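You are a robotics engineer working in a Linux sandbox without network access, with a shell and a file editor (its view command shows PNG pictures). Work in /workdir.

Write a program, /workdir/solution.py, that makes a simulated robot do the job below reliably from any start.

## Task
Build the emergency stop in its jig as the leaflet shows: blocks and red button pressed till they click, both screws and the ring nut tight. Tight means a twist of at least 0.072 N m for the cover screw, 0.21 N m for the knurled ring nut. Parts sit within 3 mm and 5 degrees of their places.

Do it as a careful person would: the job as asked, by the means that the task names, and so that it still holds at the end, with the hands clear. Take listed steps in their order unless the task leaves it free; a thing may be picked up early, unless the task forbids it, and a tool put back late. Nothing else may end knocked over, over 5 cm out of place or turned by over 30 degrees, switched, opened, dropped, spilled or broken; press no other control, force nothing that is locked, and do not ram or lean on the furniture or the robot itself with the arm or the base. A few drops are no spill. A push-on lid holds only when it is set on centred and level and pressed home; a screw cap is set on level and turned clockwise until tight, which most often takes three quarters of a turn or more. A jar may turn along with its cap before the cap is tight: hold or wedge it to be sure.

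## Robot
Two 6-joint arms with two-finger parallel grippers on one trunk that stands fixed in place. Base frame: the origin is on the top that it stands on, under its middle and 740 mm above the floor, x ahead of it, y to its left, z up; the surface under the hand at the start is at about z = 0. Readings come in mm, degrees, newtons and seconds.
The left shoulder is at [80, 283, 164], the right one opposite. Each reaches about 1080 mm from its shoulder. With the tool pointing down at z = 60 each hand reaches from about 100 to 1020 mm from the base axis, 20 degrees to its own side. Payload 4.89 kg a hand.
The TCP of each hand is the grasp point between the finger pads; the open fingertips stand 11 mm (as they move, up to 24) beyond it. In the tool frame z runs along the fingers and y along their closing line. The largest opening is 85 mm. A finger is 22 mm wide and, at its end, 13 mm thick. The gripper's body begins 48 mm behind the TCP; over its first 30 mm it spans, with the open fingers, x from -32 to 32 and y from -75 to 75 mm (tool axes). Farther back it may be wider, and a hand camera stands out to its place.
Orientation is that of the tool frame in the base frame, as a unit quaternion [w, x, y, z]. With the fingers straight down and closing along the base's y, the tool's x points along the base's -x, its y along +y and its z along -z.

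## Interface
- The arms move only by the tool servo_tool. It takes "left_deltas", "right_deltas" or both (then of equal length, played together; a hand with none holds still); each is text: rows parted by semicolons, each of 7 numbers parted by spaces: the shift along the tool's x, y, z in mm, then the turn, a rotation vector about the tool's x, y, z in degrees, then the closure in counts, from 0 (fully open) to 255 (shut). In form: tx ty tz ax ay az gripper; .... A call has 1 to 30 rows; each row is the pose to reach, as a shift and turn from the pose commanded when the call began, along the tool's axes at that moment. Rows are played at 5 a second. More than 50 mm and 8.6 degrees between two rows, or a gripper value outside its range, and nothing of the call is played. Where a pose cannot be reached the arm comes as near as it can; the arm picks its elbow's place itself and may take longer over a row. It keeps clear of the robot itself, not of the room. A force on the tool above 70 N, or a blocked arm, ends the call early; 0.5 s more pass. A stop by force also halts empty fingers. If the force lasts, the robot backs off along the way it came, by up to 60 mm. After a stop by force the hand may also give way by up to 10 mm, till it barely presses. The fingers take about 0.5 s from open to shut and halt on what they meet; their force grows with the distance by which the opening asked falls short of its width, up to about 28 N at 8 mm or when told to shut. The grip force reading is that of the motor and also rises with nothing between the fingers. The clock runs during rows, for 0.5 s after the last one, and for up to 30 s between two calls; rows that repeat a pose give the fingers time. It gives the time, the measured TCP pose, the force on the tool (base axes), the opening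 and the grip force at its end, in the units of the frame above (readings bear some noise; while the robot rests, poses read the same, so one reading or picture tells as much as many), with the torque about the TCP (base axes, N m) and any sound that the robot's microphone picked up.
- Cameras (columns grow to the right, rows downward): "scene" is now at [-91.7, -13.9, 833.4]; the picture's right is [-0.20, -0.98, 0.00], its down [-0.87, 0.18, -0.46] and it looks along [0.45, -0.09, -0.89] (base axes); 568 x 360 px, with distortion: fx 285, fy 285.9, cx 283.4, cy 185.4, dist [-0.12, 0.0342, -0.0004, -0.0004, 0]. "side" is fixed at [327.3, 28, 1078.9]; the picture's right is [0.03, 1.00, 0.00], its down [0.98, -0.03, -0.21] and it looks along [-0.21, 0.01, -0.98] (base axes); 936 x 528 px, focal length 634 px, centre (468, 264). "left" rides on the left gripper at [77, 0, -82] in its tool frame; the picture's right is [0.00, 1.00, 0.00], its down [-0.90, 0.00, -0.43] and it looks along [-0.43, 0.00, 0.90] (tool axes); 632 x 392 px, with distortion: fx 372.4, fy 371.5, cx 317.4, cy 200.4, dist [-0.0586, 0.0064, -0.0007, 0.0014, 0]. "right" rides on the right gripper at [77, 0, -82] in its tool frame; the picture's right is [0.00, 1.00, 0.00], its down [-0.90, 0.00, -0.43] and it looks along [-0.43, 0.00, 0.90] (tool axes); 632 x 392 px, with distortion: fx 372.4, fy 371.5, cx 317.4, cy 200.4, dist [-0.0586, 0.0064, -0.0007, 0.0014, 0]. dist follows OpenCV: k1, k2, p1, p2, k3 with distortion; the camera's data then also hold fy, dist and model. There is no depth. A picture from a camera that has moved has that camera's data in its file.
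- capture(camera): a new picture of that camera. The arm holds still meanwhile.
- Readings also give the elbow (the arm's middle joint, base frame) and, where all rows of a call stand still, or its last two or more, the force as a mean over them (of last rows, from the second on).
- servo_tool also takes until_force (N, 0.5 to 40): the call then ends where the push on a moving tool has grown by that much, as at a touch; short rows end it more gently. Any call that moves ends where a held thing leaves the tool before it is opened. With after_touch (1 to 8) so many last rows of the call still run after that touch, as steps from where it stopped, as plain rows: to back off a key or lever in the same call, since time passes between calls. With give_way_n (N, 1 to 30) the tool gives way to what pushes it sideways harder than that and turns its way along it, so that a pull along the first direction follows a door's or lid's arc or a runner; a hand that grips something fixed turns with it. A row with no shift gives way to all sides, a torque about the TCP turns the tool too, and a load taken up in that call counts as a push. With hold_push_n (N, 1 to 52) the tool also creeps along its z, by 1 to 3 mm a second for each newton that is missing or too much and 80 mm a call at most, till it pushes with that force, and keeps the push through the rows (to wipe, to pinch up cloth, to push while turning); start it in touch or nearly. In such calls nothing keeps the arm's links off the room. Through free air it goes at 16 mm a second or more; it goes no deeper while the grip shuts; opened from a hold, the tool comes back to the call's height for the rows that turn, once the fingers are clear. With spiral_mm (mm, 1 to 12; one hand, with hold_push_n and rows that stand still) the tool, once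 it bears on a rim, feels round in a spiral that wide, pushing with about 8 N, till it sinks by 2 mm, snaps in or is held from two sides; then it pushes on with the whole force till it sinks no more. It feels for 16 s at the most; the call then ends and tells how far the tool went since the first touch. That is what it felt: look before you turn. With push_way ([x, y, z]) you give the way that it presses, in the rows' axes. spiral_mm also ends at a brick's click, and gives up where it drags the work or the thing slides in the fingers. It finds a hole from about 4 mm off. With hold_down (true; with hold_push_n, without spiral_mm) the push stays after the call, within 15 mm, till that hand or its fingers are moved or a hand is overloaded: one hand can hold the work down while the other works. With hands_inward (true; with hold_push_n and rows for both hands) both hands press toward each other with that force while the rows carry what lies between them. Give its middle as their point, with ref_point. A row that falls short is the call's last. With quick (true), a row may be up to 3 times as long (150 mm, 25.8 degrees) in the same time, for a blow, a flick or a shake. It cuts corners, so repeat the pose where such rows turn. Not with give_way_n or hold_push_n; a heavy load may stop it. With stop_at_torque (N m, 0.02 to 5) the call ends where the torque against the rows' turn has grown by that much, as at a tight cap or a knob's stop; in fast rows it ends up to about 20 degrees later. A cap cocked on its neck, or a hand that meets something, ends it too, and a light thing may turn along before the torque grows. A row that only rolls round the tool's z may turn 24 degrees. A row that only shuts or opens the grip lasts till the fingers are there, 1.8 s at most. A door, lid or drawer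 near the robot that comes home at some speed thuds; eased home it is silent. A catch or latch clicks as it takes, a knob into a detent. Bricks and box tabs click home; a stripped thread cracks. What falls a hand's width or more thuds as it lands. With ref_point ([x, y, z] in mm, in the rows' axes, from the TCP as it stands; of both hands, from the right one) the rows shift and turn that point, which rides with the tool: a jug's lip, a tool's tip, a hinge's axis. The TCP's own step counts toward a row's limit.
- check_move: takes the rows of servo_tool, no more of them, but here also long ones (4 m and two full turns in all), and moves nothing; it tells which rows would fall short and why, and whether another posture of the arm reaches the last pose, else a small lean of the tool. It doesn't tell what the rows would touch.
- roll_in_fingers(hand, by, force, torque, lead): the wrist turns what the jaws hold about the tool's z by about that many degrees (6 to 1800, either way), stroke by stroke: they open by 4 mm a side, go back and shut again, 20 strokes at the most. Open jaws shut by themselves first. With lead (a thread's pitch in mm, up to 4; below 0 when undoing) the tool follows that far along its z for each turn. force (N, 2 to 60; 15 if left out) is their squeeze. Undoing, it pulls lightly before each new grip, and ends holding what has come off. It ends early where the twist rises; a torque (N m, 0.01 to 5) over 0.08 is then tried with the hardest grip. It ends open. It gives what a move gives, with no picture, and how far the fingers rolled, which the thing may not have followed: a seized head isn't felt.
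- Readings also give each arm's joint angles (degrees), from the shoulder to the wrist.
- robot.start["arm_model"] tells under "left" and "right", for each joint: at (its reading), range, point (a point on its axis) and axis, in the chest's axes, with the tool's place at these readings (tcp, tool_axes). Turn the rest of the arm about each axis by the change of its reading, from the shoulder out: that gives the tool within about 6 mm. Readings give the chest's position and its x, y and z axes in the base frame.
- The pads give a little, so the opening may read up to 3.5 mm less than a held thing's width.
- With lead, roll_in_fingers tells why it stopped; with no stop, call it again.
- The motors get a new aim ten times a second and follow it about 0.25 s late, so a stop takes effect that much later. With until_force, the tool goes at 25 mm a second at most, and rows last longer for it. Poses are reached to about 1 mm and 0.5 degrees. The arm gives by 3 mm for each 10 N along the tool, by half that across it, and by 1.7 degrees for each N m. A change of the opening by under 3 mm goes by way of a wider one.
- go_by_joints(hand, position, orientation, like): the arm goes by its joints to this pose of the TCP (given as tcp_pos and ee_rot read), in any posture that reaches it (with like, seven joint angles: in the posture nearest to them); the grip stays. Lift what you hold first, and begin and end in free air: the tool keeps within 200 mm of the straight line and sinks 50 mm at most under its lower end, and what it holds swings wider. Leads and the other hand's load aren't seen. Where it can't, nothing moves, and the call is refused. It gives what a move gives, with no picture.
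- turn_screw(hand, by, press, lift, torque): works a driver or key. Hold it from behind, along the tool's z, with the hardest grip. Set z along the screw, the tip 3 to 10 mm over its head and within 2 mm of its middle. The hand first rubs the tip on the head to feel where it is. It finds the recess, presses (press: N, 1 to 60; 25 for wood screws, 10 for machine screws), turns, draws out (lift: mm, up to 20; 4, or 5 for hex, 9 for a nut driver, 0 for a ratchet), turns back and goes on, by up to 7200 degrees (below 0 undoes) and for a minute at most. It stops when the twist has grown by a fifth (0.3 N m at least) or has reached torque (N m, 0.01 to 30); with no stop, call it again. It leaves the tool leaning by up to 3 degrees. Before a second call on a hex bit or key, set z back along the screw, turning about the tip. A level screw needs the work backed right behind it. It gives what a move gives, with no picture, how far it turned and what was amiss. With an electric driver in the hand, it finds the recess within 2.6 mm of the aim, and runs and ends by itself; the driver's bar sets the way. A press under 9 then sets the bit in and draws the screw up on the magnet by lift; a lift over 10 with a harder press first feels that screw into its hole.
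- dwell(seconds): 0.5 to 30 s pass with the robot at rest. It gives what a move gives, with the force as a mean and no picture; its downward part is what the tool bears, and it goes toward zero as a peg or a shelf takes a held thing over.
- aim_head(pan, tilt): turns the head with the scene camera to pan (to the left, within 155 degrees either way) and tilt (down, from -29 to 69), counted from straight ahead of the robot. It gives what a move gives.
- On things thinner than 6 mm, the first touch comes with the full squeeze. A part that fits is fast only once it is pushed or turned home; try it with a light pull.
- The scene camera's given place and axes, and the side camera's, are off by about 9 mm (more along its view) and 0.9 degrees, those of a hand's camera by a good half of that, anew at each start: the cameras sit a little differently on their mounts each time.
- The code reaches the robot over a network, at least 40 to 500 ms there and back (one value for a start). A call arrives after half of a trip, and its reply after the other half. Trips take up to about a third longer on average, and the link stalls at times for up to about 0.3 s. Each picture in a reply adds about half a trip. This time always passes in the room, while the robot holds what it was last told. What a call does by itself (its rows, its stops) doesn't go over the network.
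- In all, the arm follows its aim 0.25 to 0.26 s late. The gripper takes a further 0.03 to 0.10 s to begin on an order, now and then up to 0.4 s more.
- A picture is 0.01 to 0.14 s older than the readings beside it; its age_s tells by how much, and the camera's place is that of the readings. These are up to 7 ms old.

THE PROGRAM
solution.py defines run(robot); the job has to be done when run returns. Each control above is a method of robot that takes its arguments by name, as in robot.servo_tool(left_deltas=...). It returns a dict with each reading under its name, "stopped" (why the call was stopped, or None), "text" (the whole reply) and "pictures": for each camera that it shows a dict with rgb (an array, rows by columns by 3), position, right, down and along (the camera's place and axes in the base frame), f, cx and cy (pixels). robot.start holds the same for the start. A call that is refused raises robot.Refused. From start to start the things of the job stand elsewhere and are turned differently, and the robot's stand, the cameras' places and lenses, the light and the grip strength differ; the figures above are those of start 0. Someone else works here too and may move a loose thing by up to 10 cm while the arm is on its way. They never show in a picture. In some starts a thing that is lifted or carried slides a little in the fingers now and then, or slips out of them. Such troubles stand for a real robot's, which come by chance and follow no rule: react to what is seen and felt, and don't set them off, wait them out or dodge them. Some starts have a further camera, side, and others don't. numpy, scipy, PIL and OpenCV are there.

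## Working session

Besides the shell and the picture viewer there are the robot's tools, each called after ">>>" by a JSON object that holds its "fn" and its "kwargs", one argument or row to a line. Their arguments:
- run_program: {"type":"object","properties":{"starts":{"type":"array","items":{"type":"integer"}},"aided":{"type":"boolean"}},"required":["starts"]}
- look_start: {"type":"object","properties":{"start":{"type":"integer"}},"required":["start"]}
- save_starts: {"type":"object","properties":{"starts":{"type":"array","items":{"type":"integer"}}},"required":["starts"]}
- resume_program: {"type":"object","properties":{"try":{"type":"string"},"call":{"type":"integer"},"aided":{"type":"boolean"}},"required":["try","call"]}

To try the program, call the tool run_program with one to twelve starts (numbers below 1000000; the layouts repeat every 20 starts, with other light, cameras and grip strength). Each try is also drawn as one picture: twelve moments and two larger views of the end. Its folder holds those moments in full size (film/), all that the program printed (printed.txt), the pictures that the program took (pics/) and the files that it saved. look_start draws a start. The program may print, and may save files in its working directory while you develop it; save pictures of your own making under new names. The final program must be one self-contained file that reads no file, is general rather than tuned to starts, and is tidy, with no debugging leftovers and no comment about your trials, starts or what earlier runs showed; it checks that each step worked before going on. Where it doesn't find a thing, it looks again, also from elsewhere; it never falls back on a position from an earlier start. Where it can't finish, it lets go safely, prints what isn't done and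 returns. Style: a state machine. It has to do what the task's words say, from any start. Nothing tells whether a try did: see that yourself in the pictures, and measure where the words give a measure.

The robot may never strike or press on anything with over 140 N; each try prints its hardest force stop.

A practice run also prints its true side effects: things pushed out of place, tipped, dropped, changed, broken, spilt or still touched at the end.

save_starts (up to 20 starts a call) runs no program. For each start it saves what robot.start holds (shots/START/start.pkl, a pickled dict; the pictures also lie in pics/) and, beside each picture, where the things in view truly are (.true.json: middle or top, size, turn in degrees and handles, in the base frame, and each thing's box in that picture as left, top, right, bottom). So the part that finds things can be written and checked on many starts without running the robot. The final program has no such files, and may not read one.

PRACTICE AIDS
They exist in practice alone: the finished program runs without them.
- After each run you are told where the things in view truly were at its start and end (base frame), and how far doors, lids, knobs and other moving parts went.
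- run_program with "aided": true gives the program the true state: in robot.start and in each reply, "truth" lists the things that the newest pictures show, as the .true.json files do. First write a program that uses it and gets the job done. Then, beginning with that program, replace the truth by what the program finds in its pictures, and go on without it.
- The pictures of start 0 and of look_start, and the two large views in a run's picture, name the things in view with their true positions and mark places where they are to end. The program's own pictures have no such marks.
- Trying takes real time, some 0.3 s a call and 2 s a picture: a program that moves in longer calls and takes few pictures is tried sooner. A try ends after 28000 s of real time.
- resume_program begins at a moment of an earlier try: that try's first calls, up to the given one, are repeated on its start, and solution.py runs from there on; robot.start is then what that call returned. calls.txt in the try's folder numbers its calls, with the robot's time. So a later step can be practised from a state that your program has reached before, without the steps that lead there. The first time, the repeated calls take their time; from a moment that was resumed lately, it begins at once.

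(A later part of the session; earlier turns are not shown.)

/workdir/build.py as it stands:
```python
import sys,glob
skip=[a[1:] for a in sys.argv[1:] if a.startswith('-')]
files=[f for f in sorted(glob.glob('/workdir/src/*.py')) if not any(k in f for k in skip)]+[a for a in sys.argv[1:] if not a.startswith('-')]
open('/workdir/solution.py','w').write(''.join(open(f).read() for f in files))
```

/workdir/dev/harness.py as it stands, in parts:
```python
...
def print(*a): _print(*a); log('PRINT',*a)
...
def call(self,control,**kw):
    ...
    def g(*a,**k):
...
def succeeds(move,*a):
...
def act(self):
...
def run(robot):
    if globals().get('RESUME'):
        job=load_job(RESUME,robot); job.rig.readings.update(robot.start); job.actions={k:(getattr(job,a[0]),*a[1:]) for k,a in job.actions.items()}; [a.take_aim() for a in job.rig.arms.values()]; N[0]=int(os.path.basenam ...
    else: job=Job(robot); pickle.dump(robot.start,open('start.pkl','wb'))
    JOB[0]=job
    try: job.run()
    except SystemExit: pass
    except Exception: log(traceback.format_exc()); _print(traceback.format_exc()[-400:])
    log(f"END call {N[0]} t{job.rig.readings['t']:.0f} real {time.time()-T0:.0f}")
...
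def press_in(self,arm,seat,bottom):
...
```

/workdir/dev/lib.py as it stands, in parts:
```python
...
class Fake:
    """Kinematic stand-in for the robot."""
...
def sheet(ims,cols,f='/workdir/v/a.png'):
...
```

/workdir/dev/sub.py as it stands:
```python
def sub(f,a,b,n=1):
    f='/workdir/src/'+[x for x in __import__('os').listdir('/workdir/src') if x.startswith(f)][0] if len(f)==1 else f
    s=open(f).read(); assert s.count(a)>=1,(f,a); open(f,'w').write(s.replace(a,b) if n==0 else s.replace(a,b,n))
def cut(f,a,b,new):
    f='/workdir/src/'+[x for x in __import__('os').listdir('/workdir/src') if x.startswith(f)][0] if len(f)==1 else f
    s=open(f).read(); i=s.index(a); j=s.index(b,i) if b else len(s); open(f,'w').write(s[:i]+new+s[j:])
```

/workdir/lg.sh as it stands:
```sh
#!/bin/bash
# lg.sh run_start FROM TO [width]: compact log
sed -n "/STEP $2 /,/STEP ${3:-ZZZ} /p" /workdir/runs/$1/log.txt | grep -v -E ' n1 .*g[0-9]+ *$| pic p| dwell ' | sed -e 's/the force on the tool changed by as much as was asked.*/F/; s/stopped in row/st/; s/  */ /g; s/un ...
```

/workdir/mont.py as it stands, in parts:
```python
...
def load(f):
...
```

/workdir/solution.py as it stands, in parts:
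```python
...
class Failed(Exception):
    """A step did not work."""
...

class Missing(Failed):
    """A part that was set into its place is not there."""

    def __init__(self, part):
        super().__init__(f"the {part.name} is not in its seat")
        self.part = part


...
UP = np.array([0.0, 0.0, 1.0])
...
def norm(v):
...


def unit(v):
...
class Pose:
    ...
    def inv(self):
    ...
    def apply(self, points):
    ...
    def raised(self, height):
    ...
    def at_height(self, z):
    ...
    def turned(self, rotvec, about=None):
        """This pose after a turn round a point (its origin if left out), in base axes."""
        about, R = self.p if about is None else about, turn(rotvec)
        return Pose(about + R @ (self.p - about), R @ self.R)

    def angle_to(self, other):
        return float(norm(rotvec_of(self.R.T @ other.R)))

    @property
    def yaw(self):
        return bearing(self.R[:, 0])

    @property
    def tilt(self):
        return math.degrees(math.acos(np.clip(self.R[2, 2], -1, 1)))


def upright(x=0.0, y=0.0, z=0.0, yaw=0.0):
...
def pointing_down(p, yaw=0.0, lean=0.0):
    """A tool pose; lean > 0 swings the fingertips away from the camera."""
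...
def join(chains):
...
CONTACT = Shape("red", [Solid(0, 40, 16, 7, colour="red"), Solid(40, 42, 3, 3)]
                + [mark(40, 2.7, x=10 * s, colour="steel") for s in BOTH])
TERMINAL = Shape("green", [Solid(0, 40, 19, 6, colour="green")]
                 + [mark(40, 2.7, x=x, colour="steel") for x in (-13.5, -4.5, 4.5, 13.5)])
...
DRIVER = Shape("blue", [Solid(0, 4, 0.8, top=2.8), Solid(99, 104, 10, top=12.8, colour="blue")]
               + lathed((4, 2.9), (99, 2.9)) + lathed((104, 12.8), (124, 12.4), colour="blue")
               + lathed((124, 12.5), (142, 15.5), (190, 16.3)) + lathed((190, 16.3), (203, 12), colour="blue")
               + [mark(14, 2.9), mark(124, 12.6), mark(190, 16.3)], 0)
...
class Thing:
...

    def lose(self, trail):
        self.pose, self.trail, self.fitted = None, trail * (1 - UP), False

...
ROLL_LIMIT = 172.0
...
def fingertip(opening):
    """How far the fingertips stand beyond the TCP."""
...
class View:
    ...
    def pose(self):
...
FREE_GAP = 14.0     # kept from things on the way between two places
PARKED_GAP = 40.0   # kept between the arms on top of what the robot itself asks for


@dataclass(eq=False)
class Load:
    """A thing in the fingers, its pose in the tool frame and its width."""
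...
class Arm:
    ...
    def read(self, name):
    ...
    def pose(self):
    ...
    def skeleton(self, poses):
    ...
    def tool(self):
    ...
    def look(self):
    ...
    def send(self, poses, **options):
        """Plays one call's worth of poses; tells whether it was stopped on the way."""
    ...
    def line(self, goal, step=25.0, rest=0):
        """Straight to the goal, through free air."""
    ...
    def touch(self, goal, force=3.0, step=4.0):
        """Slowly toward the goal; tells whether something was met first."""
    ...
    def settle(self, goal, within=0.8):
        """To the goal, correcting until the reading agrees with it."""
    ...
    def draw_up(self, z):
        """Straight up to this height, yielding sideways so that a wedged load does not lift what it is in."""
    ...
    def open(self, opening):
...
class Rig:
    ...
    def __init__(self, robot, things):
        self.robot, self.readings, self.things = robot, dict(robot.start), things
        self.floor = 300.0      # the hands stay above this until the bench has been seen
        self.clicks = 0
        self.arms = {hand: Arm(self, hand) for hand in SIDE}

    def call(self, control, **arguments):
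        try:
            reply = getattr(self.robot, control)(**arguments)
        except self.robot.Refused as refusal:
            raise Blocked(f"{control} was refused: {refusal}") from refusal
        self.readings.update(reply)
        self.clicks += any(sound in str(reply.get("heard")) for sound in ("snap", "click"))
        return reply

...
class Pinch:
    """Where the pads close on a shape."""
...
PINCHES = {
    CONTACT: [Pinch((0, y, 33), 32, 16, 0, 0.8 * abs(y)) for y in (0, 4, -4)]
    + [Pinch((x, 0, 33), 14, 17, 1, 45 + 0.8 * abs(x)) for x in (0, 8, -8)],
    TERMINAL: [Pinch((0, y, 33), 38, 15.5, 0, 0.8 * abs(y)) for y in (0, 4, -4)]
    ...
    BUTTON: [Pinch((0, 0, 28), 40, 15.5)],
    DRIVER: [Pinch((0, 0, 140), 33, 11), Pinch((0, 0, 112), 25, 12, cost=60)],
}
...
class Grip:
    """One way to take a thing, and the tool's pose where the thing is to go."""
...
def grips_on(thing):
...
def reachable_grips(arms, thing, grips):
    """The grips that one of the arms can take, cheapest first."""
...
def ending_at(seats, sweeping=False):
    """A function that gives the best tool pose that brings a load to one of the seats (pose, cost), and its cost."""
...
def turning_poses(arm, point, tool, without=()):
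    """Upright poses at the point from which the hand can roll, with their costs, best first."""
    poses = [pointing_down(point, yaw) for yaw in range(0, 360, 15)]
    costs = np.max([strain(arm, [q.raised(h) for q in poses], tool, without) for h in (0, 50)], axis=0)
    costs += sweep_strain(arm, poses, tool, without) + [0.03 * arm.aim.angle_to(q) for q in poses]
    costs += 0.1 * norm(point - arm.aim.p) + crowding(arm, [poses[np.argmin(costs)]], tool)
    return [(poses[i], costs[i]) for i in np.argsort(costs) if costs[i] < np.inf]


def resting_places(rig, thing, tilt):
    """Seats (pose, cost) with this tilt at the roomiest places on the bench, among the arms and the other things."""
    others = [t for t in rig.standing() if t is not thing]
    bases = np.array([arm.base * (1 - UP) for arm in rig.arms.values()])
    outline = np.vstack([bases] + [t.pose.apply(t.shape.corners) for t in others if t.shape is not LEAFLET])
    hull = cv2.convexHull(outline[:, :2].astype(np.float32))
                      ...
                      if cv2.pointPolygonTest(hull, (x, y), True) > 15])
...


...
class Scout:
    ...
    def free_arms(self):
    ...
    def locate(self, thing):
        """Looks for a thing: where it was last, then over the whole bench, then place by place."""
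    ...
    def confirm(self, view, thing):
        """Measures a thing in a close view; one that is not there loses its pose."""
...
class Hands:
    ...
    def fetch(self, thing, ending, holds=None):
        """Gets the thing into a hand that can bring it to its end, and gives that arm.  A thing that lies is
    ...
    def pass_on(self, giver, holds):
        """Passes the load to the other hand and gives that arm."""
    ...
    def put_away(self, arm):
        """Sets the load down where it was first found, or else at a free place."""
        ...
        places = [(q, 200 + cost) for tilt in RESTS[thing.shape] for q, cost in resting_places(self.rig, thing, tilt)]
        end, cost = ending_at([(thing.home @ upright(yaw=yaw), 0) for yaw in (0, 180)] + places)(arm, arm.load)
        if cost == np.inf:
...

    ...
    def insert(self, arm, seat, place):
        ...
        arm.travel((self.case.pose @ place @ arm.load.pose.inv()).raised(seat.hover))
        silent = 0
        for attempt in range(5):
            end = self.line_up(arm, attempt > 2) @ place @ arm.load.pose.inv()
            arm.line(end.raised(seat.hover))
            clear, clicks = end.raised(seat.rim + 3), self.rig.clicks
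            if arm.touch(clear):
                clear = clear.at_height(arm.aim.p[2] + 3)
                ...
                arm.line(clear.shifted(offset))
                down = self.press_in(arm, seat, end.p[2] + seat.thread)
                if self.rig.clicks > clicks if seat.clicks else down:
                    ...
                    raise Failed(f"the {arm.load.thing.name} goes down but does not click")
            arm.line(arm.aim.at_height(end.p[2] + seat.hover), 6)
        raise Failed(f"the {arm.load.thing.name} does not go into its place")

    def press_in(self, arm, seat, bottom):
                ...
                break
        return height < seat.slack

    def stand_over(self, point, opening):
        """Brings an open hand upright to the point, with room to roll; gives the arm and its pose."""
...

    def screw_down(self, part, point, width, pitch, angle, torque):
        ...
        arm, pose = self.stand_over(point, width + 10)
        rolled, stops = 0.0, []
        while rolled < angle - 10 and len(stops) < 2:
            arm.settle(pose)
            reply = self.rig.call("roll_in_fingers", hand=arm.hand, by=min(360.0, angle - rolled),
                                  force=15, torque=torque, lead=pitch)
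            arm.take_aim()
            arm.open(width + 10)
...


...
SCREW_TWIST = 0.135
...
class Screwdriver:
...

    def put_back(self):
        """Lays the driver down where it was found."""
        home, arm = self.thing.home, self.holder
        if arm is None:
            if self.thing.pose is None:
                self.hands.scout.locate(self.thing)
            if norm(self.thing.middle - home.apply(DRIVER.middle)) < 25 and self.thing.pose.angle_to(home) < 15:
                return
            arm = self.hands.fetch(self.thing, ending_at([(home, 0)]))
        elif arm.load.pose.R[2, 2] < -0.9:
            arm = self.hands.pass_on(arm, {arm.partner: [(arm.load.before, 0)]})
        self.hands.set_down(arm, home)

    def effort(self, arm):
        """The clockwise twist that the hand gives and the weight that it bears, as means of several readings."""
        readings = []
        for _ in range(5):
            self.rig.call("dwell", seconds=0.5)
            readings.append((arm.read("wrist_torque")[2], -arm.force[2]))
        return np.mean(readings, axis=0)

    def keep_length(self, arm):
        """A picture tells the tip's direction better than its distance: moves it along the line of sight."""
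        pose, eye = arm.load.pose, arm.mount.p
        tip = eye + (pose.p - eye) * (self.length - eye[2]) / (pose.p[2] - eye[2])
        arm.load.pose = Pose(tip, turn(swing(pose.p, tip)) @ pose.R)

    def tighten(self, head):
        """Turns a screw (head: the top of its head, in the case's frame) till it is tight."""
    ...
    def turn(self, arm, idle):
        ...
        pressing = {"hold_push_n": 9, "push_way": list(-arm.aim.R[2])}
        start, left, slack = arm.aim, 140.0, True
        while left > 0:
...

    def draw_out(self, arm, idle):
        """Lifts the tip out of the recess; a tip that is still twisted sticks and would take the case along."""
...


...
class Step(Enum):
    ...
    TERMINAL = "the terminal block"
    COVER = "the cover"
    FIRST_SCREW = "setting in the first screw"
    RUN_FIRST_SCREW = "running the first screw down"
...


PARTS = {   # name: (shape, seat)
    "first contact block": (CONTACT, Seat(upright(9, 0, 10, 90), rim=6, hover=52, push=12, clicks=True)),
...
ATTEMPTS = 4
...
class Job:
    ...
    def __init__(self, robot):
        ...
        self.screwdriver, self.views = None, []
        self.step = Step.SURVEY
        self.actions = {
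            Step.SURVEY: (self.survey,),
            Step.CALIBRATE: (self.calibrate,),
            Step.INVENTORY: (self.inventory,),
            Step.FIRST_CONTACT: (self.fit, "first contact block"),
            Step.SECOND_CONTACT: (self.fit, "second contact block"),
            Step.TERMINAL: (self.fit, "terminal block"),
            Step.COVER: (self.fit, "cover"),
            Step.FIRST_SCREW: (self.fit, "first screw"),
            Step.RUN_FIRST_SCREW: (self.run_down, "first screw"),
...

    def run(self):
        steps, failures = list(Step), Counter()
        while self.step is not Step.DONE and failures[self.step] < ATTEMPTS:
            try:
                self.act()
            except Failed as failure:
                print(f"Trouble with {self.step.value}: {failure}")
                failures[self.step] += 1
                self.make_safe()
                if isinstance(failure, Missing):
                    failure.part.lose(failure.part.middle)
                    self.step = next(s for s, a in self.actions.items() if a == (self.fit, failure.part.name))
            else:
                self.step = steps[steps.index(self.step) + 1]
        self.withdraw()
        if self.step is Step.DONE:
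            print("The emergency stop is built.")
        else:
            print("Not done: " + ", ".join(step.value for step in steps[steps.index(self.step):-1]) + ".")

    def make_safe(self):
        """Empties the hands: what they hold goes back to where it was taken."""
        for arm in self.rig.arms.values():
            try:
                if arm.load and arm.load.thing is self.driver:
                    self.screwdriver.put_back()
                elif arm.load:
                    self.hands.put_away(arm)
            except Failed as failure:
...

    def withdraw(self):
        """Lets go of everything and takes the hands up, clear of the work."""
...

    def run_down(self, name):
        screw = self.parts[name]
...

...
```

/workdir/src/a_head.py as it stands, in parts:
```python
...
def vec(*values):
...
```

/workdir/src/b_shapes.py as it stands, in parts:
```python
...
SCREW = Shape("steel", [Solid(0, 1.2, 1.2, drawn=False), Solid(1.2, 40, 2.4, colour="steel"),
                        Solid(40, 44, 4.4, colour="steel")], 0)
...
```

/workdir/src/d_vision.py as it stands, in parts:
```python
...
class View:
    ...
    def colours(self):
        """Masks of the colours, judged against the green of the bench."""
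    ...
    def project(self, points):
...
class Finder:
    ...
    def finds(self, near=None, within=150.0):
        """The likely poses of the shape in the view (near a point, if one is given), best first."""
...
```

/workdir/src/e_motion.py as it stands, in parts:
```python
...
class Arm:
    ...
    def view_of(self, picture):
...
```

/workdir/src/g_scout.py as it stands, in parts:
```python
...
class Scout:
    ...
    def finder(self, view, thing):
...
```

```bash
cd /workdir && cp -r src /tmp/src_040 && cat > /tmp/e1.py <<'EOF'
exec(open('/workdir/dev/sub.py').read())
# time limit
sub('a', '''class Missing(Failed):''', '''class OutOfTime(Exception):
    """The job has taken far longer than it should."""


class Missing(Failed):''')
sub('e', '''PARKED_GAP = 40.0   # kept between the arms on top of what the robot itself asks for
''', '''PARKED_GAP = 40.0   # kept between the arms on top of what the robot itself asks for
TIME_LIMIT = 2700.0
''')
sub('e', '''        self.clicks = 0
''', '''        self.clicks, self.deadline = 0, self.readings["t"] + TIME_LIMIT
''')
sub('e', '''    def call(self, control, **arguments):
        try:
''', '''    def call(self, control, **arguments):
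        if self.readings["t"] > self.deadline:
            self.deadline = math.inf
            raise OutOfTime
        try:
''')
cut('j', '''    def run(self):
        steps, failures''', '''    def make_safe(self):''', '''    def run(self):
        try:
            self.work()
        except OutOfTime:
            print("The job takes too long.")
            self.make_safe()
        self.withdraw()
        if self.step is Step.DONE:
            print("The emergency stop is built.")
        else:
            print("Not done: " + ", ".join(step.value for step in STEPS[STEPS.index(self.step):-1]) + ".")

    def work(self):
        failures = Counter()
        while self.step is not Step.DONE and failures[self.step] < ATTEMPTS:
            try:
                self.act()
            except Failed as failure:
                print(f"Trouble with {self.step.value}: {failure}")
                failures[self.step] += 1
                self.make_safe()
                if isinstance(failure, Missing):
                    failure.part.lose(failure.part.middle)
                    self.step = next(s for s, a in self.actions.items() if a == (self.fit, failure.part.name))
            else:
                self.step = STEPS[STEPS.index(self.step) + 1]

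''')
sub('j', '''PARTS = {   # name''', '''STEPS = list(Step)
PARTS = {   # name''')
sub('j', '''        self.step = Step.SURVEY
        self.actions = {
''', '''        self.step = Step.SURVEY

    @property
    def actions(self):
        """For each step: the method that does it and its arguments."""
        return {
''')
sub('j', '''    COVER = "the cover"
''', '''    PRESS_BLOCKS = "pressing the blocks home"
    COVER = "the cover"
''')
sub('j', '''            Step.COVER: (self.fit, "cover"),
''', '''            Step.PRESS_BLOCKS: (self.press_blocks,),
            Step.COVER: (self.fit, "cover"),
''')
sub('j', '''    def run_down(self, name):''', '''    def press_blocks(self):
        """Setting a block in can unlatch its neighbour, so each one is pressed once more."""
        for block in reversed([t for t in self.parts.values() if t.shape in (CONTACT, TERMINAL)]):
            outward = unit((block.pose.p - self.case.pose.p) * (1 - UP))
            self.hands.press_home(block, block.pose.apply(40 * UP) + 2.5 * outward)

    def run_down(self, name):''')
sub('h', '''    def stand_over(self, point, opening):''', '''    def press_home(self, block, point):
        """Presses on a point of a block's top with the fingertips, which leave its plunger free between them."""
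        opening = 12.0
        tools = [(pointing_down(point + (fingertip(opening) + 5) * UP, block.pose.yaw + side + askew), abs(askew))
                 for side in (90, -90) for askew in (0, 8, -8, 20, -20)]
        grips = [Grip(tool, opening, opening, 5 * askew) for tool, askew in tools]
        for grip in reachable_grips(self.scout.free_arms(), block, grips)[:4]:
            arm, over = grip.arm, grip.tool.raised(20)
            arm.opening = opening
            if norm(arm.aim.p - over.p) < 30 and arm.aim.angle_to(over) < 30 or succeeds(arm.travel, over):
                arm.settle(over)
                arm.touch(grip.tool)
                arm.touch(grip.tool.raised(-16), 18, 1.5)
                height = arm.pose.p[2] - fingertip(opening) - point[2]
                arm.line(over, 10)
                if abs(height) < 2.5:
                    return
        raise Failed(f"the {block.name} could not be pressed home")

    def stand_over(self, point, opening):''')
# accept a part that is down
sub('h', '''        silent = 0
''', '')
cut('h', '''                down = self.press_in(arm''', '''            arm.line(arm.aim.at_height(end.p[2] + seat.hover), 6)''', '''                if self.press_in(arm, seat, end.p[2] + seat.thread):
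                    return
                arm.draw_up(clear.p[2])
''')
sub('h', '''            clear, clicks = end.raised(seat.rim + 3), self.rig.clicks
''', '''            clear = end.raised(seat.rim + 3)
''')
sub('h', '''        return height < seat.slack
''', '''        return height < seat.slack or (seat.clicks and self.rig.clicks > clicks)
''')
sub('h', '''        rolled, stops = 0.0, []
        while rolled < angle - 10 and len(stops) < 2:
            arm.settle(pose)
''', '''        rolled, stops = 0.0, []
        for _ in range(20):
            if rolled > angle - 10 or len(stops) == 2:
                break
            arm.settle(pose)
''')
sub('f', '''    CONTACT: [Pinch((0, y, 33), 32, 16, 0, 0.8 * abs(y)) for y in (0, 4, -4)]
''', '''    CONTACT: [Pinch((0, y, 33), 32, 16, 0) for y in (5, -5)]    # off the middle, to spare its neighbour
''')
sub('f', '''    costs += 0.1 * norm(point - arm.aim.p) + crowding''', '''    costs += 100 * (np.abs(arm.skeleton(poses).roll) > ROLL_LIMIT - 94)
    costs += 0.1 * norm(point - arm.aim.p) + crowding''')
sub('f', '''    DRIVER: [Pinch((0, 0, 140), 33, 11), Pinch((0, 0, 112), 25, 12, cost=60)],''',
 '''    DRIVER: [Pinch((0, 0, 140), 33, 11), Pinch((0, 0, 132), 31.5, 11, cost=25), Pinch((0, 0, 112), 25, 12, cost=60)],''')
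cut('i', '''        start, left, slack = arm.aim, 140.0, True''', '''    def draw_out(''', '''        start, slack = arm.aim, True
        stroke = min(138.0, arm.skeleton([start]).roll[0] + ROLL_LIMIT - 4)
        for _ in range(25):
            steps = np.arange(2.0, min(61 if slack else 5, stroke - start.angle_to(arm.aim)), 2)
            if not len(steps) or norm((arm.aim.p - start.p)[:2]) > 8:
                break
            options = {"stop_at_torque": 0.07} if slack else {}
            slack &= not arm.send([arm.aim.turned(-a * UP) for a in steps], **pressing, **options)
            stuck = "out of reach" in self.rig.readings["text"]
            twist = self.effort(arm)[0] - idle
            slack &= twist < 0.05
            if twist > SCREW_TWIST or stuck:
                return twist > SCREW_TWIST
        return False

''')
cut('i', '''    def put_back(self):''', '''    def effort(''', '''    def put_back(self):
        """Lays the driver down where it was found."""
        driver, scout = self.thing, self.hands.scout
        for _ in range(3):
            arm = self.holder
            if arm is None:
                if driver.pose is None:
                    scout.locate(driver)
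                if driver.at_home:
                    return
                arm = self.hands.fetch(driver, ending_at(home_seats(driver)))
            elif arm.load.pose.R[2, 2] < -0.9:
                arm = self.hands.pass_on(arm, {arm.partner: self.holds_for_home(arm.partner) + [(arm.load.before, 90)]})
            self.hands.put_away(arm)
            scout.confirm(arm.look(), driver)
        raise Failed("the screwdriver does not stay in its place")

    def holds_for_home(self, arm):
        """The ways (load, cost) in which the arm could hold the driver to lay it down at its place."""
        model = replace(self.thing, pose=self.thing.home)
        grips, holds = reachable_grips([arm], model, grips_on(model)), []
        for width in {grip.width for grip in grips}:
            for grip in [g for g in grips if g.width == width][:4]:
                holds += [(Load(self.thing, grip.tool.inv() @ model.pose @ upright(yaw=spin), width), grip.cost)
                          for spin in range(0, 360, 90)]
        return holds

''')
sub('b', '''    def lose(self, trail):''', '''    @property
    def at_home(self):
        near = norm(self.middle - self.home.apply(self.shape.middle)) < 25
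        return near and self.pose.R[:, 2] @ self.home.R[:, 2] > 0.96

    def lose(self, trail):''')
sub('f', '''def resting_places(rig, thing, tilt):''', '''def home_seats(thing):
    """Seats (pose, cost) at the place where the thing was first picked up."""
    return [(thing.home @ upright(yaw=spin), 0.0) for spin in range(0, 360, int(thing.shape.period) or 15)]


def resting_places(rig, thing, tilt):''')
sub('h', '''ending_at([(thing.home @ upright(yaw=yaw), 0) for yaw in (0, 180)] + places)''', '''ending_at(home_seats(thing) + places)''')
sub('/workdir/dev/harness.py', "job.actions={k:(getattr(job,a[0]),*a[1:]) for k,a in job.actions.items()}; ", "job.rig.deadline=robot.start['t']+1500; ")
sub('/workdir/dev/harness.py', "    JOB[0]=job\n", "    JOB[0]=job; job.rig.deadline=min(job.rig.deadline,2300)\n    if globals().get('FROM_STEP'): job.step=Step[FROM_STEP]\n")
EOF
python3 /tmp/e1.py && cat > /tmp/r.py <<'EOF'
RESUME='/workdir/runs/040_start3/job_0128_COVER.pkl'; FROM_STEP='PRESS_BLOCKS'; STOP_AT='COVER'
EOF
python3 build.py dev/harness.py /tmp/r.py && python3 -c "import ast;ast.parse(open('solution.py').read())" && grep -n "heard" runs/040_start3/log.txt | cut -c1-150; sed -n 126,130p runs/040_start3/calls.txt | cut -c1-150
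```

```text
88:  #55 t167 servo r n12 [129.6  41.7  59.2] y90 l0.1 F[0.3 0.6 0.7] w32.1 g36 {'until_force': 12} heard: snap | stopped in row 11 (right hand): the 
113:  #73 t207 servo l n17 [129.8  58.7  59.3] y-90 l0.3 F[0.  0.1 0.6] w32.0 g37 {'until_force': 12} heard: pop, snap | stopped in row 15 (left hand)
180:  #125 t349 servo r n12 [129.7  19.1  63.1] y-90 l0.5 F[-0.3 -0.2  1.1] w37.6 g36 {'until_force': 12} heard: snap | stopped in row 11 (right hand)
492:  #463 t1378 servo l n17 [130.5  50.2 116.5] y30 l0.2 F[ 0.3 -0.5  0.8] w39.5 g37 {'until_force': 16} heard: snap | stopped in row 15 (left hand):
126 351.0 s servo_tool
127 352.4 s servo_tool
128 352.6 s capture
129 359.4 s servo_tool
130 361.5 s servo_tool
```

>>> {"fn": "resume_program", "kwargs": {
  "try": "040_start3",
  "call": 128,
  "aided": true
}}

```text
start 3: the program ran to its end; ended at 422 s after 32 calls; force stops 0; side effects: none; picture: runs/041_start3/film.png
truly, at the start (base frame, mm): switch cover middle [179.0, 265.0, 25.0], turned -65.0 degrees; legend ring middle [158.0, -165.0, 44.0], turned -90.0 degrees; contact block middle [16.0, 130.0, 21.0], turned -22.0 degrees; contact block middle [265.0, 68.0, 21.0], turned 130.0 degrees; terminal block middle [82.0, 302.0, 20.0], turned -158.0 degrees; knurled ring nut middle [161.0, -239.0, 36.0], turned 93.0 degrees; mushroom button middle [95.0, -245.0, 38.0], turned 90.0 degrees; leaflet middle [519.0, 36.0, 133.0], turned -95.0 degrees
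truly, at the end (base frame, mm): switch cover middle [179.0, 265.0, 25.0], turned -65.0 degrees; legend ring middle [158.0, -165.0, 44.0], turned -90.0 degrees; contact block middle [130.0, 59.0, 31.0], turned -90.0 degrees; contact block middle [130.0, 41.0, 31.0], turned -90.0 degrees; terminal block middle [131.0, 15.0, 33.0], turned 90.0 degrees; cover screw middle [90.0, -150.0, 27.0], turned 90.0 degrees; cover screw middle [90.0, -190.0, 27.0], turned 90.0 degrees; knurled ring nut middle [161.0, -239.0, 36.0], turned 93.0 degrees; mushroom button middle [95.0, -245.0, 38.0], turned 90.0 degrees; switch case middle [130.0, 49.0, 20.0], turned -90.0 degrees; cross screwdriver middle [256.0, -220.0, 15.0], turned -103.0 degrees; leaflet middle [519.0, 36.0, 133.0], turned -95.0 degrees
```

```bash
cd /workdir && cat runs/041_start3/log.txt | cut -c1-200; ./lg.sh 040_start3 TERMINAL COVER 200 | tail -22
```

```text
STEP PRESS_BLOCKS call 128 t347 real 145
  #129 t348 servo r n2 [130.3  16.4 100.1] y-90 l0.2 F[ 0.2 -0.2  0. ] w12.0 g0  
  #130 t349 servo r n1 [130.3  16.3  99.8] y-90 l0.3 F[-0.1  0.1  0.2] w12.0 g0  
  #131 t351 servo r n6 [130.   17.   78.8] y-90 l0.3 F[-0.2  0.4  0.1] w12.0 g0 {'until_force': 3.0} 
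  #132 t353 servo r n11 [130.5  16.8  76.7] y-90 l0.3 F[ 0.2 -0.2  3.1] w12.0 g0 {'until_force': 18} stopped in row 8 (right hand): the force on the tool changed by as much as was asked; the commanded
  #133 t355 servo r n3 [128.7  15.8  99.2] y-90 l0.3 F[ 0.2 -0.8 -0.4] w12.0 g0  
  #134 t360 servo r n21 [130.1  16.7  99.3] y74 l0.3 F[-0.2  0.3 -0.6] w12.0 g0  
  #135 t362 servo r n4 [130.   16.4  99.1] y90 l0.3 F[0.7 0.7 0.1] w12.0 g0  
  #136 t364 servo r n5 [130.2  16.7  78.7] y90 l0.2 F[ 0.2  0.6 -0.3] w12.0 g0 {'until_force': 3.0} 
  #137 t366 servo r n11 [130.4  16.8  76.5] y90 l0.3 F[0.3 0.5 3.5] w12.0 g0 {'until_force': 18} stopped in row 8 (right hand): the force on the tool changed by as much as was asked; the commanded pos
  #138 t367 servo r n3 [128.7  15.1 100.2] y90 l0.4 F[-1.   0.8 -0.4] w12.0 g0  
  #139 t369 servo r n4 [129.8  61.8  99.4] y90 l0.1 F[-0.2  0.1  0.2] w12.0 g0  
  #140 t371 servo r n6 [130.   61.8  79.8] y90 l0.1 F[ 0.  -0.6 -0.3] w12.0 g0 {'until_force': 3.0} 
  #141 t374 servo r n11 [130.6  62.9  78.6] y90 l0.2 F[-0.2 -0.2  2.9] w12.0 g0 {'until_force': 18} stopped in row 8 (right hand): the force on the tool changed by as much as was asked; the commanded 
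  #142 t375 servo r n3 [130.3  60.1  99.8] y90 l0.3 F[-0.6  0.4 -0.2] w12.0 g0  
  #143 t380 servo r n21 [129.6  61.6  98.9] y-74 l0.5 F[ 0.8  1.  -0.3] w12.0 g0  
  #144 t382 servo r n4 [129.8  61.8  99. ] y-90 l0.3 F[-1.4 -0.2  0. ] w12.0 g0  
  #145 t384 servo r n5 [129.1  60.8  79.3] y-90 l0.3 F[-0.7  0.1  2. ] w12.0 g0 {'until_force': 3.0} 
  #146 t386 servo r n11 [129.   61.4  77.4] y-90 l0.2 F[ 1.  -0.4 -1.1] w12.0 g0 {'until_force': 18} heard: snap | stopped in row 7 (right hand): the force on the tool changed by as much as was asked;
  #147 t387 servo r n3 [130.7  61.1 100. ] y-90 l0.4 F[-0.5  0.1 -0.1] w12.0 g0  
  #148 t391 servo r n11 [304.8   1.7 430. ] y-76 l0.3 F[-0.8 -0.2 -0.9] w12.0 g0  
  #149 t400 servo l n28 [128.1  61.5 100.6] y90 l0.2 F[-0.7 -0.3  0.4] w12.1 g0  
  #150 t401 servo l n1 [130.1  59.8  98.8] y90 l0.3 F[-0.1 -0.2 -0.3] w12.1 g0  
  #151 t402 servo l n1 [129.9  61.2  99.2] y90 l0.3 F[-0.5  0.2  0.7] w12.1 g0  
  #152 t404 servo l n6 [130.3  60.9  78.2] y90 l0.2 F[ 1.3  0.  -0.1] w12.1 g0 {'until_force': 3.0} 
  #153 t406 servo l n11 [130.2  61.7  74.5] y90 l0.2 F[ 0.7 -0.5  1.3] w12.1 g0 {'until_force': 18} stopped in row 8 (left hand): the force on the tool changed by as much as was asked; the commanded p
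  #154 t408 servo l n3 [129.7  62.8  99.4] y90 l0.4 F[0.4 0.7 0.2] w12.1 g0  
  #155 t413 servo l n21 [131.2  39.8  98.2] y-75 l0.4 F[-1.2  0.3  0.4] w12.1 g0  
  #156 t415 servo l n4 [129.1  38.1  99.1] y-90 l0.1 F[-0.2 -0.5 -0.1] w11.9 g0  
  #157 t416 servo l n1 [130.4  38.3  99. ] y-90 l0.1 F[0.1 0.1 0.6] w12.1 g0  
  #158 t418 servo l n5 [129.3  37.5  78.8] y-90 l0.1 F[-0.7 -0.1 -0.4] w11.5 g0 {'until_force': 3.0} 
  #159 t420 servo l n11 [130.1  37.8  74.5] y-90 l0.1 F[ 0.3 -0.4  2.5] w11.8 g0 {'until_force': 18} stopped in row 8 (left hand): the force on the tool changed by as much as was asked; the commanded 
  #160 t422 servo l n3 [129.9  39.1  99.7] y-90 l0.1 F[ 0.3 -0.3 -0.6] w11.8 g0  
STEP COVER call 160 t422 real 184
END call 160 t422 real 184
 #108 t304 r n21 [266.5 -48.9 154.5] y75 l0.0 F[ 0.3 0.4 -0.3] w85.1 g0 
 #109 t306 r n4 [267.6 -51. 154.5] y90 l0.2 F[ 0.4 -1.4 -0.4] w85.1 g0 
 examine terminal block [260.2 -39.3 20. ] y179.0 t0 TRUE [260. -39. 20.] y89.0 t0 err [ 0.2 -0.3 0. ]
 grip terminal block right y-91 l0 w38 o56.0 c39 end [129.9 19. 59.5] y-90 l0
 #111 t321 r n20 [262. -40. 127.4] y-68 l0.3 F[ 0.2 -0.7 -0.6] w55.9 g0 
 #112 t323 r n5 [260.7 -39.6 123.7] y-91 l0.1 F[ 0.8 -0.5 -0.9] w56.5 g0 
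 confirm terminal block [260.4 -39.5 20. ] y178.9 t0 TRUE [260. -39. 20.] y89.0 t0 err [ 0.4 -0.5 0. ]
 #114 t330 r n19 [260. -39.2 48.4] y-91 l0.2 F[-0.3 -0.3 -0.4] w55.9 g0 {'uf': 4} 
 #115 t331 r n3 [260.1 -39.2 48.8] y-91 l0.2 F[0.4 0.9 0.9] w37.6 g37 
 #116 t333 r n5 [260. -39. 94.1] y-91 l0.1 F[0.4 0.4 0.1] w37.6 g37 
 #117 t336 r n7 [127.8 20.1 111.8] y-90 l0.3 F[ 0.1 0.1 -0.6] w37.6 g36 
 held terminal block d[-0.5 0.2 4.6] rot[ 0.1 -0.8 0.3] a0.67 at[-1.1 0.2 53. ] tilt 0.9 TRUE [128. 20. 79.] y90.0 t0 err [ 0.1 -0.8 -0.2]
 case [-0.07, 0.27, 0.0] 0.33
 #120 t341 r n11 [130.2 20.1 71.6] y-89 l0.9 F[-0.2 0. -0.4] w37.6 g36 {'uf': 3.0} 
 #122 t345 r n12 [131.2 20.2 68.8] y-89 l1.2 F[ 0.4 -0.1 2.9] w37.6 g36 {'uf': 12} st 7 (right hand): F
 TAP terminal block False from [0.8 0.9 8.7] to [1.7 1.2 5.8] tool[1.2 1.7 0. ]
 #125 t349 r n12 [129.7 19.1 63.1] y-90 l0.5 F[-0.3 -0.2 1.1] w37.6 g36 {'uf': 12} heard: snap | st 11 (right hand): F
 TAP terminal block True from [-0.8 -0.4 10. ] to [-0.2 -0.5 0.1] tool[-0.5 -0.2 -0. ]
 #126 t351 r n3 [129.8 19. 63.2] y-90 l1.0 F[ 0.1 -0.6 0.3] w47.0 g0 
 #127 t352 r n3 [129.6 18.4 112.7] y-90 l1.0 F[-0.8 -0.2 -0.6] w47.0 g0 
 height -1.0 a0.67
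STEP COVER call 128 t352 real 584
```

```bash
cd /workdir && ls runs/041_start3 runs/041_start3/film runs/041_start3/pics | head -60; sed -n '70,76p;120,130p' runs/041_start3/calls.txt; sed -n '70,76p;120,130p' runs/040_start3/calls.txt
```

```text
runs/041_start3:
calls.txt
film
film.png
job_0128_PRESS_BLOCKS.pkl
log.txt
pics
printed.txt
solution.py

runs/041_start3/film:
00_0s.png
01_23s.png
02_44s.png
03_68s.png
04_95s.png
05_146s.png
06_173s.png
07_206s.png
08_257s.png
09_316s.png
10_371s.png
11_422s.png

runs/041_start3/pics:
157_right.json
157_right.png
70 195.8 s servo_tool
71 198.8 s servo_tool
72 199.9 s servo_tool
73 202.8 s servo_tool
74 204.4 s servo_tool
75 205.8 s servo_tool
76 206.1 s capture
120 336.5 s servo_tool
121 337.3 s servo_tool
122 339.4 s servo_tool
123 340.3 s servo_tool
124 341.3 s servo_tool
125 343.4 s servo_tool
126 344.9 s servo_tool
127 346.3 s servo_tool
128 346.6 s capture
129 348.0 s servo_tool
130 348.9 s servo_tool
70 198.9 s servo_tool
71 202.0 s servo_tool
72 203.0 s servo_tool
73 206.8 s servo_tool
74 208.4 s servo_tool
75 209.8 s servo_tool
76 210.0 s capture
120 341.4 s servo_tool
121 342.4 s servo_tool
122 344.6 s servo_tool
123 345.5 s servo_tool
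124 346.5 s servo_tool
125 349.4 s servo_tool
126 351.0 s servo_tool
127 352.4 s servo_tool
128 352.6 s capture
129 359.4 s servo_tool
130 361.5 s servo_tool
```

View /workdir/runs/041_start3/film.png

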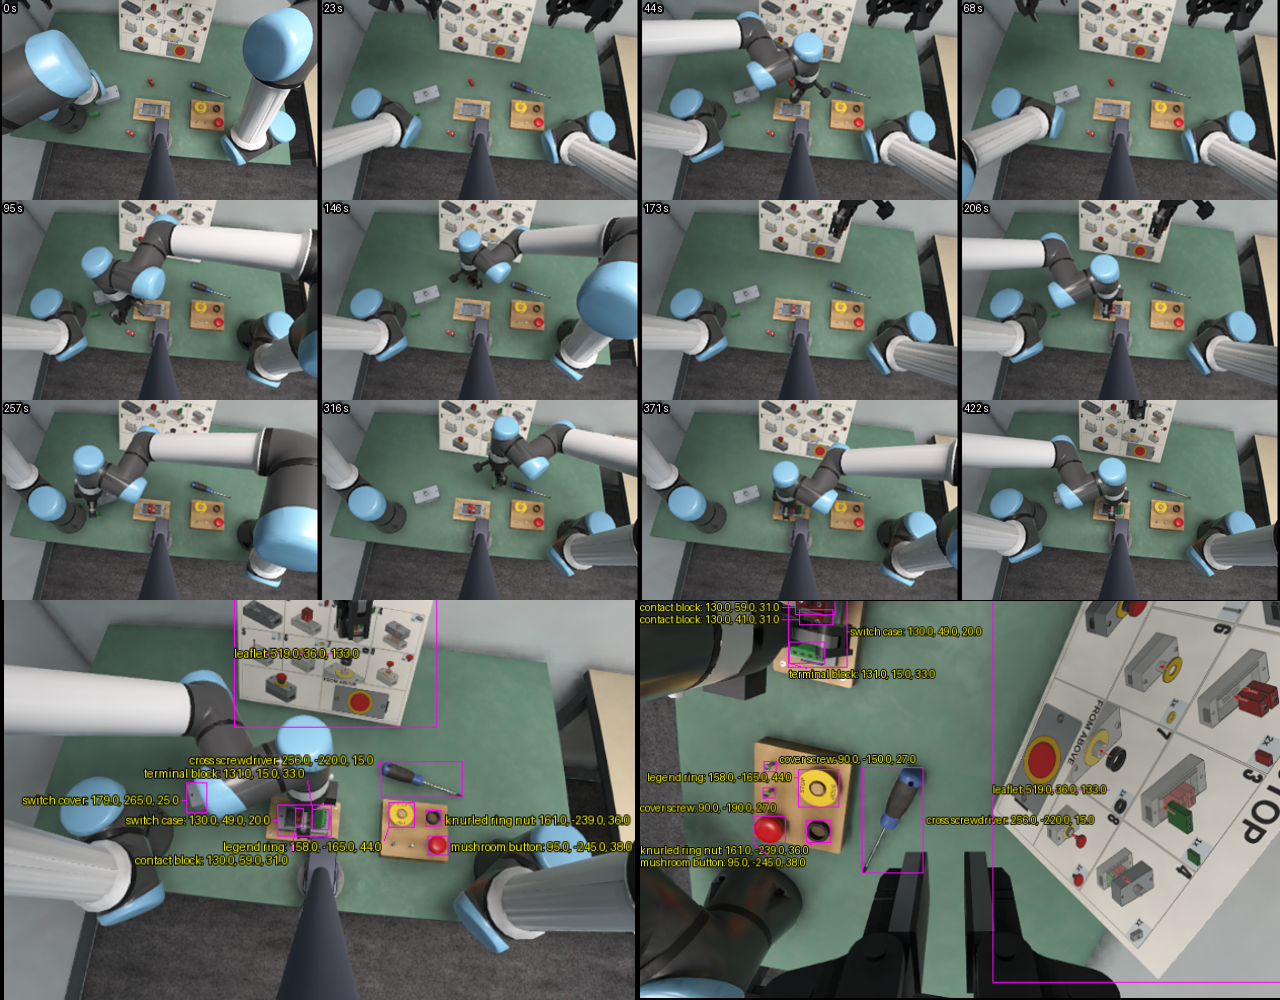

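```bash
cd /workdir && export OMP_NUM_THREADS=1 OPENBLAS_NUM_THREADS=1 && cat > /tmp/e2.py <<'EOF'
exec(open('/workdir/dev/sub.py').read())
sub('h', "if abs(height) < 2.5:\n                    return\n        raise Failed(f\"the {block.name}", "if abs(height) < 1.8:\n                    return\n        raise Failed(f\"the {block.name}")
EOF
python3 /tmp/e2.py; ./lg.sh 040_start2 SECOND_SCREW RUN_SECOND_SCREW 170 | head -60; ls runs/040_start2 | grep job_; cat dev/show.py
```

```text
STEP SECOND_SCREW call 161 t459 real 710
 grip second screw right y30 l0 w9 o27.0 c26 end [169.8 -98.9 90. ] y-120 l0
 #162 t472 r n21 [207. 173.7 135.2] y45 l0.2 F[ 0. -0.3 -0.7] w27.1 g0 
 #163 t473 r n4 [209.8 190.2 134.2] y30 l0.3 F[ 1.4 -0.5 -0.4] w27.1 g0 
 confirm second screw [209.8 190.1 27. ] y89.7 t0 TRUE [210. 190. 27.] y-90.0 t0 err [-0.2 0.1 0. ]
 #165 t480 r n19 [209.3 189.3 60.1] y30 l0.3 F[-0.5 0.8 0.1] w27.1 g0 {'uf': 4} 
 #169 t483 r n3 [209.5 189.5 60.3] y30 l0.3 F[0.9 0.6 0.7] w8.8 g40 
 #170 t485 r n5 [210.3 190.3 104.5] y30 l0.1 F[ 0.8 -0.4 -0.1] w8.8 g40 
 #171 t489 r n23 [182.4 -16. 154.4] y-77 l0.4 F[-0.5 1.1 1.1] w0.0 g33 st 15 (right hand): the held thing left the tool; the commanded pose is now the measured one
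PRINT Trouble with setting in the second screw: the second screw has left the right hand
STEP SECOND_SCREW call 171 t489 real 746
 #172 t492 r n10 [ 14.8 -136.1 429.3] y-48 l0.0 F[ 0.2 -0.1 0.8] w0.0 g32 
 #173 t496 l n13 [187.1 -21.4 102. ] y-90 l0.3 F[ 0.6 -0.8 -0.6] w85.3 g0 
 finds second screw []
 spot second screw False
 #175 t502 l n22 [181.2 -9.5 105. ] y60 l0.1 F[-0.1 0.4 -0.7] w85.3 g0 
 finds second screw []
 spot second screw False
 #177 t504 r n5 [ -88.4 -168.8 431.7] y-27 l0.1 F[-0.5 -1.3 1.1] w0.0 g32 
 #178 t506 l n4 [163.6 -37.8 184. ] y60 l0.2 F[ 0.6 -0.3 -0.5] w85.3 g0 
 finds second screw []
 spot second screw False
 #180 t510 l n14 [158.2 1.8 188.8] y-30 l0.3 F[0. 0.2 0.2] w85.3 g0 
 finds second screw []
 spot second screw False
 #182 t515 l n21 [227.5 189.7 482.9] y-180 l0.3 F[-0.7 0.1 0.2] w85.3 g0 
 finds second screw []
 spot second screw False
 #184 t520 r n20 [ 157.1 -181.3 467.7] y133 l0.3 F[0.1 0.1 0.2] w85.1 g0 
 #185 t522 r n8 [ 227.1 -189.9 481.8] y-180 l0.2 F[0.4 0.1 0.2] w85.1 g0 
 finds second screw []
 spot second screw False
 #187 t528 l n21 [230.8 191.6 478.2] y-15 l0.1 F[ 0.5 -0.3 0.9] w85.3 g0 
 #188 t529 l n4 [231.3 190.8 479.3] y0 l0.1 F[-0.5 -0.7 0. ] w85.3 g0 
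 finds second screw []
 spot second screw False
 #190 t534 r n21 [ 229.3 -188.5 478.9] y16 l0.0 F[ 0.1 -0.8 0. ] w85.1 g0 
 #191 t536 r n4 [ 230.1 -189.8 478.6] y0 l0.0 F[0. 0. 0.] w85.1 g0 
 finds second screw []
 spot second screw False
 #193 t539 l n14 [199.5 300.4 480.2] y90 l0.1 F[ 0.3 0.7 -0.3] w85.3 g0 
 finds second screw []
 spot second screw False
 #195 t544 r n14 [ 200.3 -300.9 480. ] y-90 l0.1 F[-0.1 0.7 0.3] w85.1 g0 
 finds second screw []
 spot second screw False
 #197 t549 l n21 [318.5 135.4 480.9] y-74 l0.4 F[ 0.3 -1.1 0. ] w85.3 g0 
 #198 t550 l n4 [330.6 120.4 481. ] y-90 l0.1 F[0.8 0.3 0.2] w85.3 g0 
 finds second screw []
 spot second screw False
 #200 t556 r n21 [ 318.2 -135.4 479.1] y74 l0.3 F[ 0.1 1.3 -0.3] w85.1 g0 
 #201 t557 r n4 [ 328.3 -120.4 480.4] y90 l0.2 F[-0.5 0.1 -0.7] w85.1 g0 
 finds second screw []
 spot second screw False
 blocked: the left arm has no room at its goal
 blocked: the right arm has no room at its goal
 #203 t560 l n8 [381.4 260.6 479.6] y-135 l0.1 F[-0.8 -0.7 0.2] w85.3 g0 
 finds second screw []
 spot second screw False
 #205 t562 r n8 [ 377. -259.2 481.4] y135 l0.1 F[-0.6 -0.6 0.2] w85.1 g0 
job_0000_SURVEY.pkl
job_0041_FIRST_CONTACT.pkl
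job_0061_SECOND_CONTACT.pkl
job_0079_TERMINAL.pkl
job_0094_COVER.pkl
job_0110_FIRST_SCREW.pkl
job_0128_RUN_FIRST_SCREW.pkl
job_0161_SECOND_SCREW.pkl
job_0171_SECOND_SCREW.pkl
job_0269_SECOND_SCREW.pkl
job_0334_SECOND_SCREW.pkl
exec(open('/workdir/dev/lib.py').read())
# show.py SHAPE run/pNNN ... : finds of a shape in pictures (known things from the last job pickle before are ignored)
shape=eval(sys.argv[1]); ims=[]
for a in sys.argv[2:]:
    v=run_view(f'/workdir/runs/{a}.pkl'); F=Finder(v,shape,[]); fs=F.finds()
    print(a,[(f.pose.apply(shape.middle).round(),round(f.pose.tilt),round(f.overlap,2),round(f.agreement,2)) for f in fs[:3]])
    im=overlay(v,[(shape,f.pose) for f in fs[:1]],1,None,True); cv2.drawContours(im,F.patches,-1,(0,128,255),1); ims.append(im)
sheet(ims,2 if len(ims)<5 else 3)
```

```bash
cd /workdir && export OMP_NUM_THREADS=1 OPENBLAS_NUM_THREADS=1 && cat > dev/loadjob.py <<'EOF'
def load_job(f):
    d=os.path.dirname(f); robot=Fake(pickle.load(open(d+'/start.pkl','rb')))
    class U(pickle.Unpickler):
        def persistent_load(s,k): return robot if k=='robot' else eval(k)
    job=U(open(f,'rb')).load(); job.rig.deadline=1e9; robot.now.update(job.rig.readings); return job
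def job_view(job,f):
    o=pickle.load(open(f,'rb')); job.rig.readings.update(o['readings']); a=job.rig.arms[o['hand']]
    v=a.view_of(o['picture']); v.truth=o.get('truth'); return v
EOF
cat > /tmp/t1.py <<'EOF'
exec(open('/workdir/dev/lib.py').read()); exec(open('/workdir/dev/loadjob.py').read())
job=load_job('/workdir/runs/040_start2/job_0171_SECOND_SCREW.pkl'); th=job.parts['second screw']; ims=[]
for p in (31,32,33,34):
    v=job_view(job,f'/workdir/runs/040_start2/p{p:03d}.pkl'); F=job.scout.finder(v,th); fs=F.finds()
    print(p,[(t['centre'],t['yaw'],t.get('tilt')) for t in v.truth if 'cover screw' in t['name']],[(f.pose.apply(SCREW.middle).round(),round(f.pose.tilt),round(f.overlap,2),round(f.agreement,2)) for f in fs[:3]])
    u=v.project(vec(165,22,21)[None])[0].astype(int); print(u)
    im=v.rgb[:,:,::-1].astype(np.uint8).copy(); im2=im.copy(); im2[v.colours['steel']]=(255,255,0); im2[F.own>0]=(255,0,255)
    for i in (im,im2):
        i=cv2.copyMakeBorder(i,70,70,70,70,0); u=np.clip(u,0,v.size.astype(int)-1); ims.append(cv2.resize(i[u[1]:u[1]+140,u[0]:u[0]+140],None,fx=2.2,fy=2.2,interpolation=cv2.INTER_NEAREST))
sheet(ims,4)
EOF
python3 /tmp/t1.py
```

```text
31 [([170.0, -1.0, 46.0], -150.0, 0), ([165.0, 22.0, 21.0], -73.0, 86)] []
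[276 117]
32 [([170.0, -1.0, 46.0], -150.0, 0), ([165.0, 22.0, 21.0], -73.0, 86)] []
[378 229]
33 [([170.0, -1.0, 46.0], -150.0, 0), ([165.0, 22.0, 21.0], -73.0, 86)] []
[360 217]
34 [([170.0, -1.0, 46.0], -150.0, 0), ([165.0, 22.0, 21.0], -73.0, 86)] []
[352 144]
```

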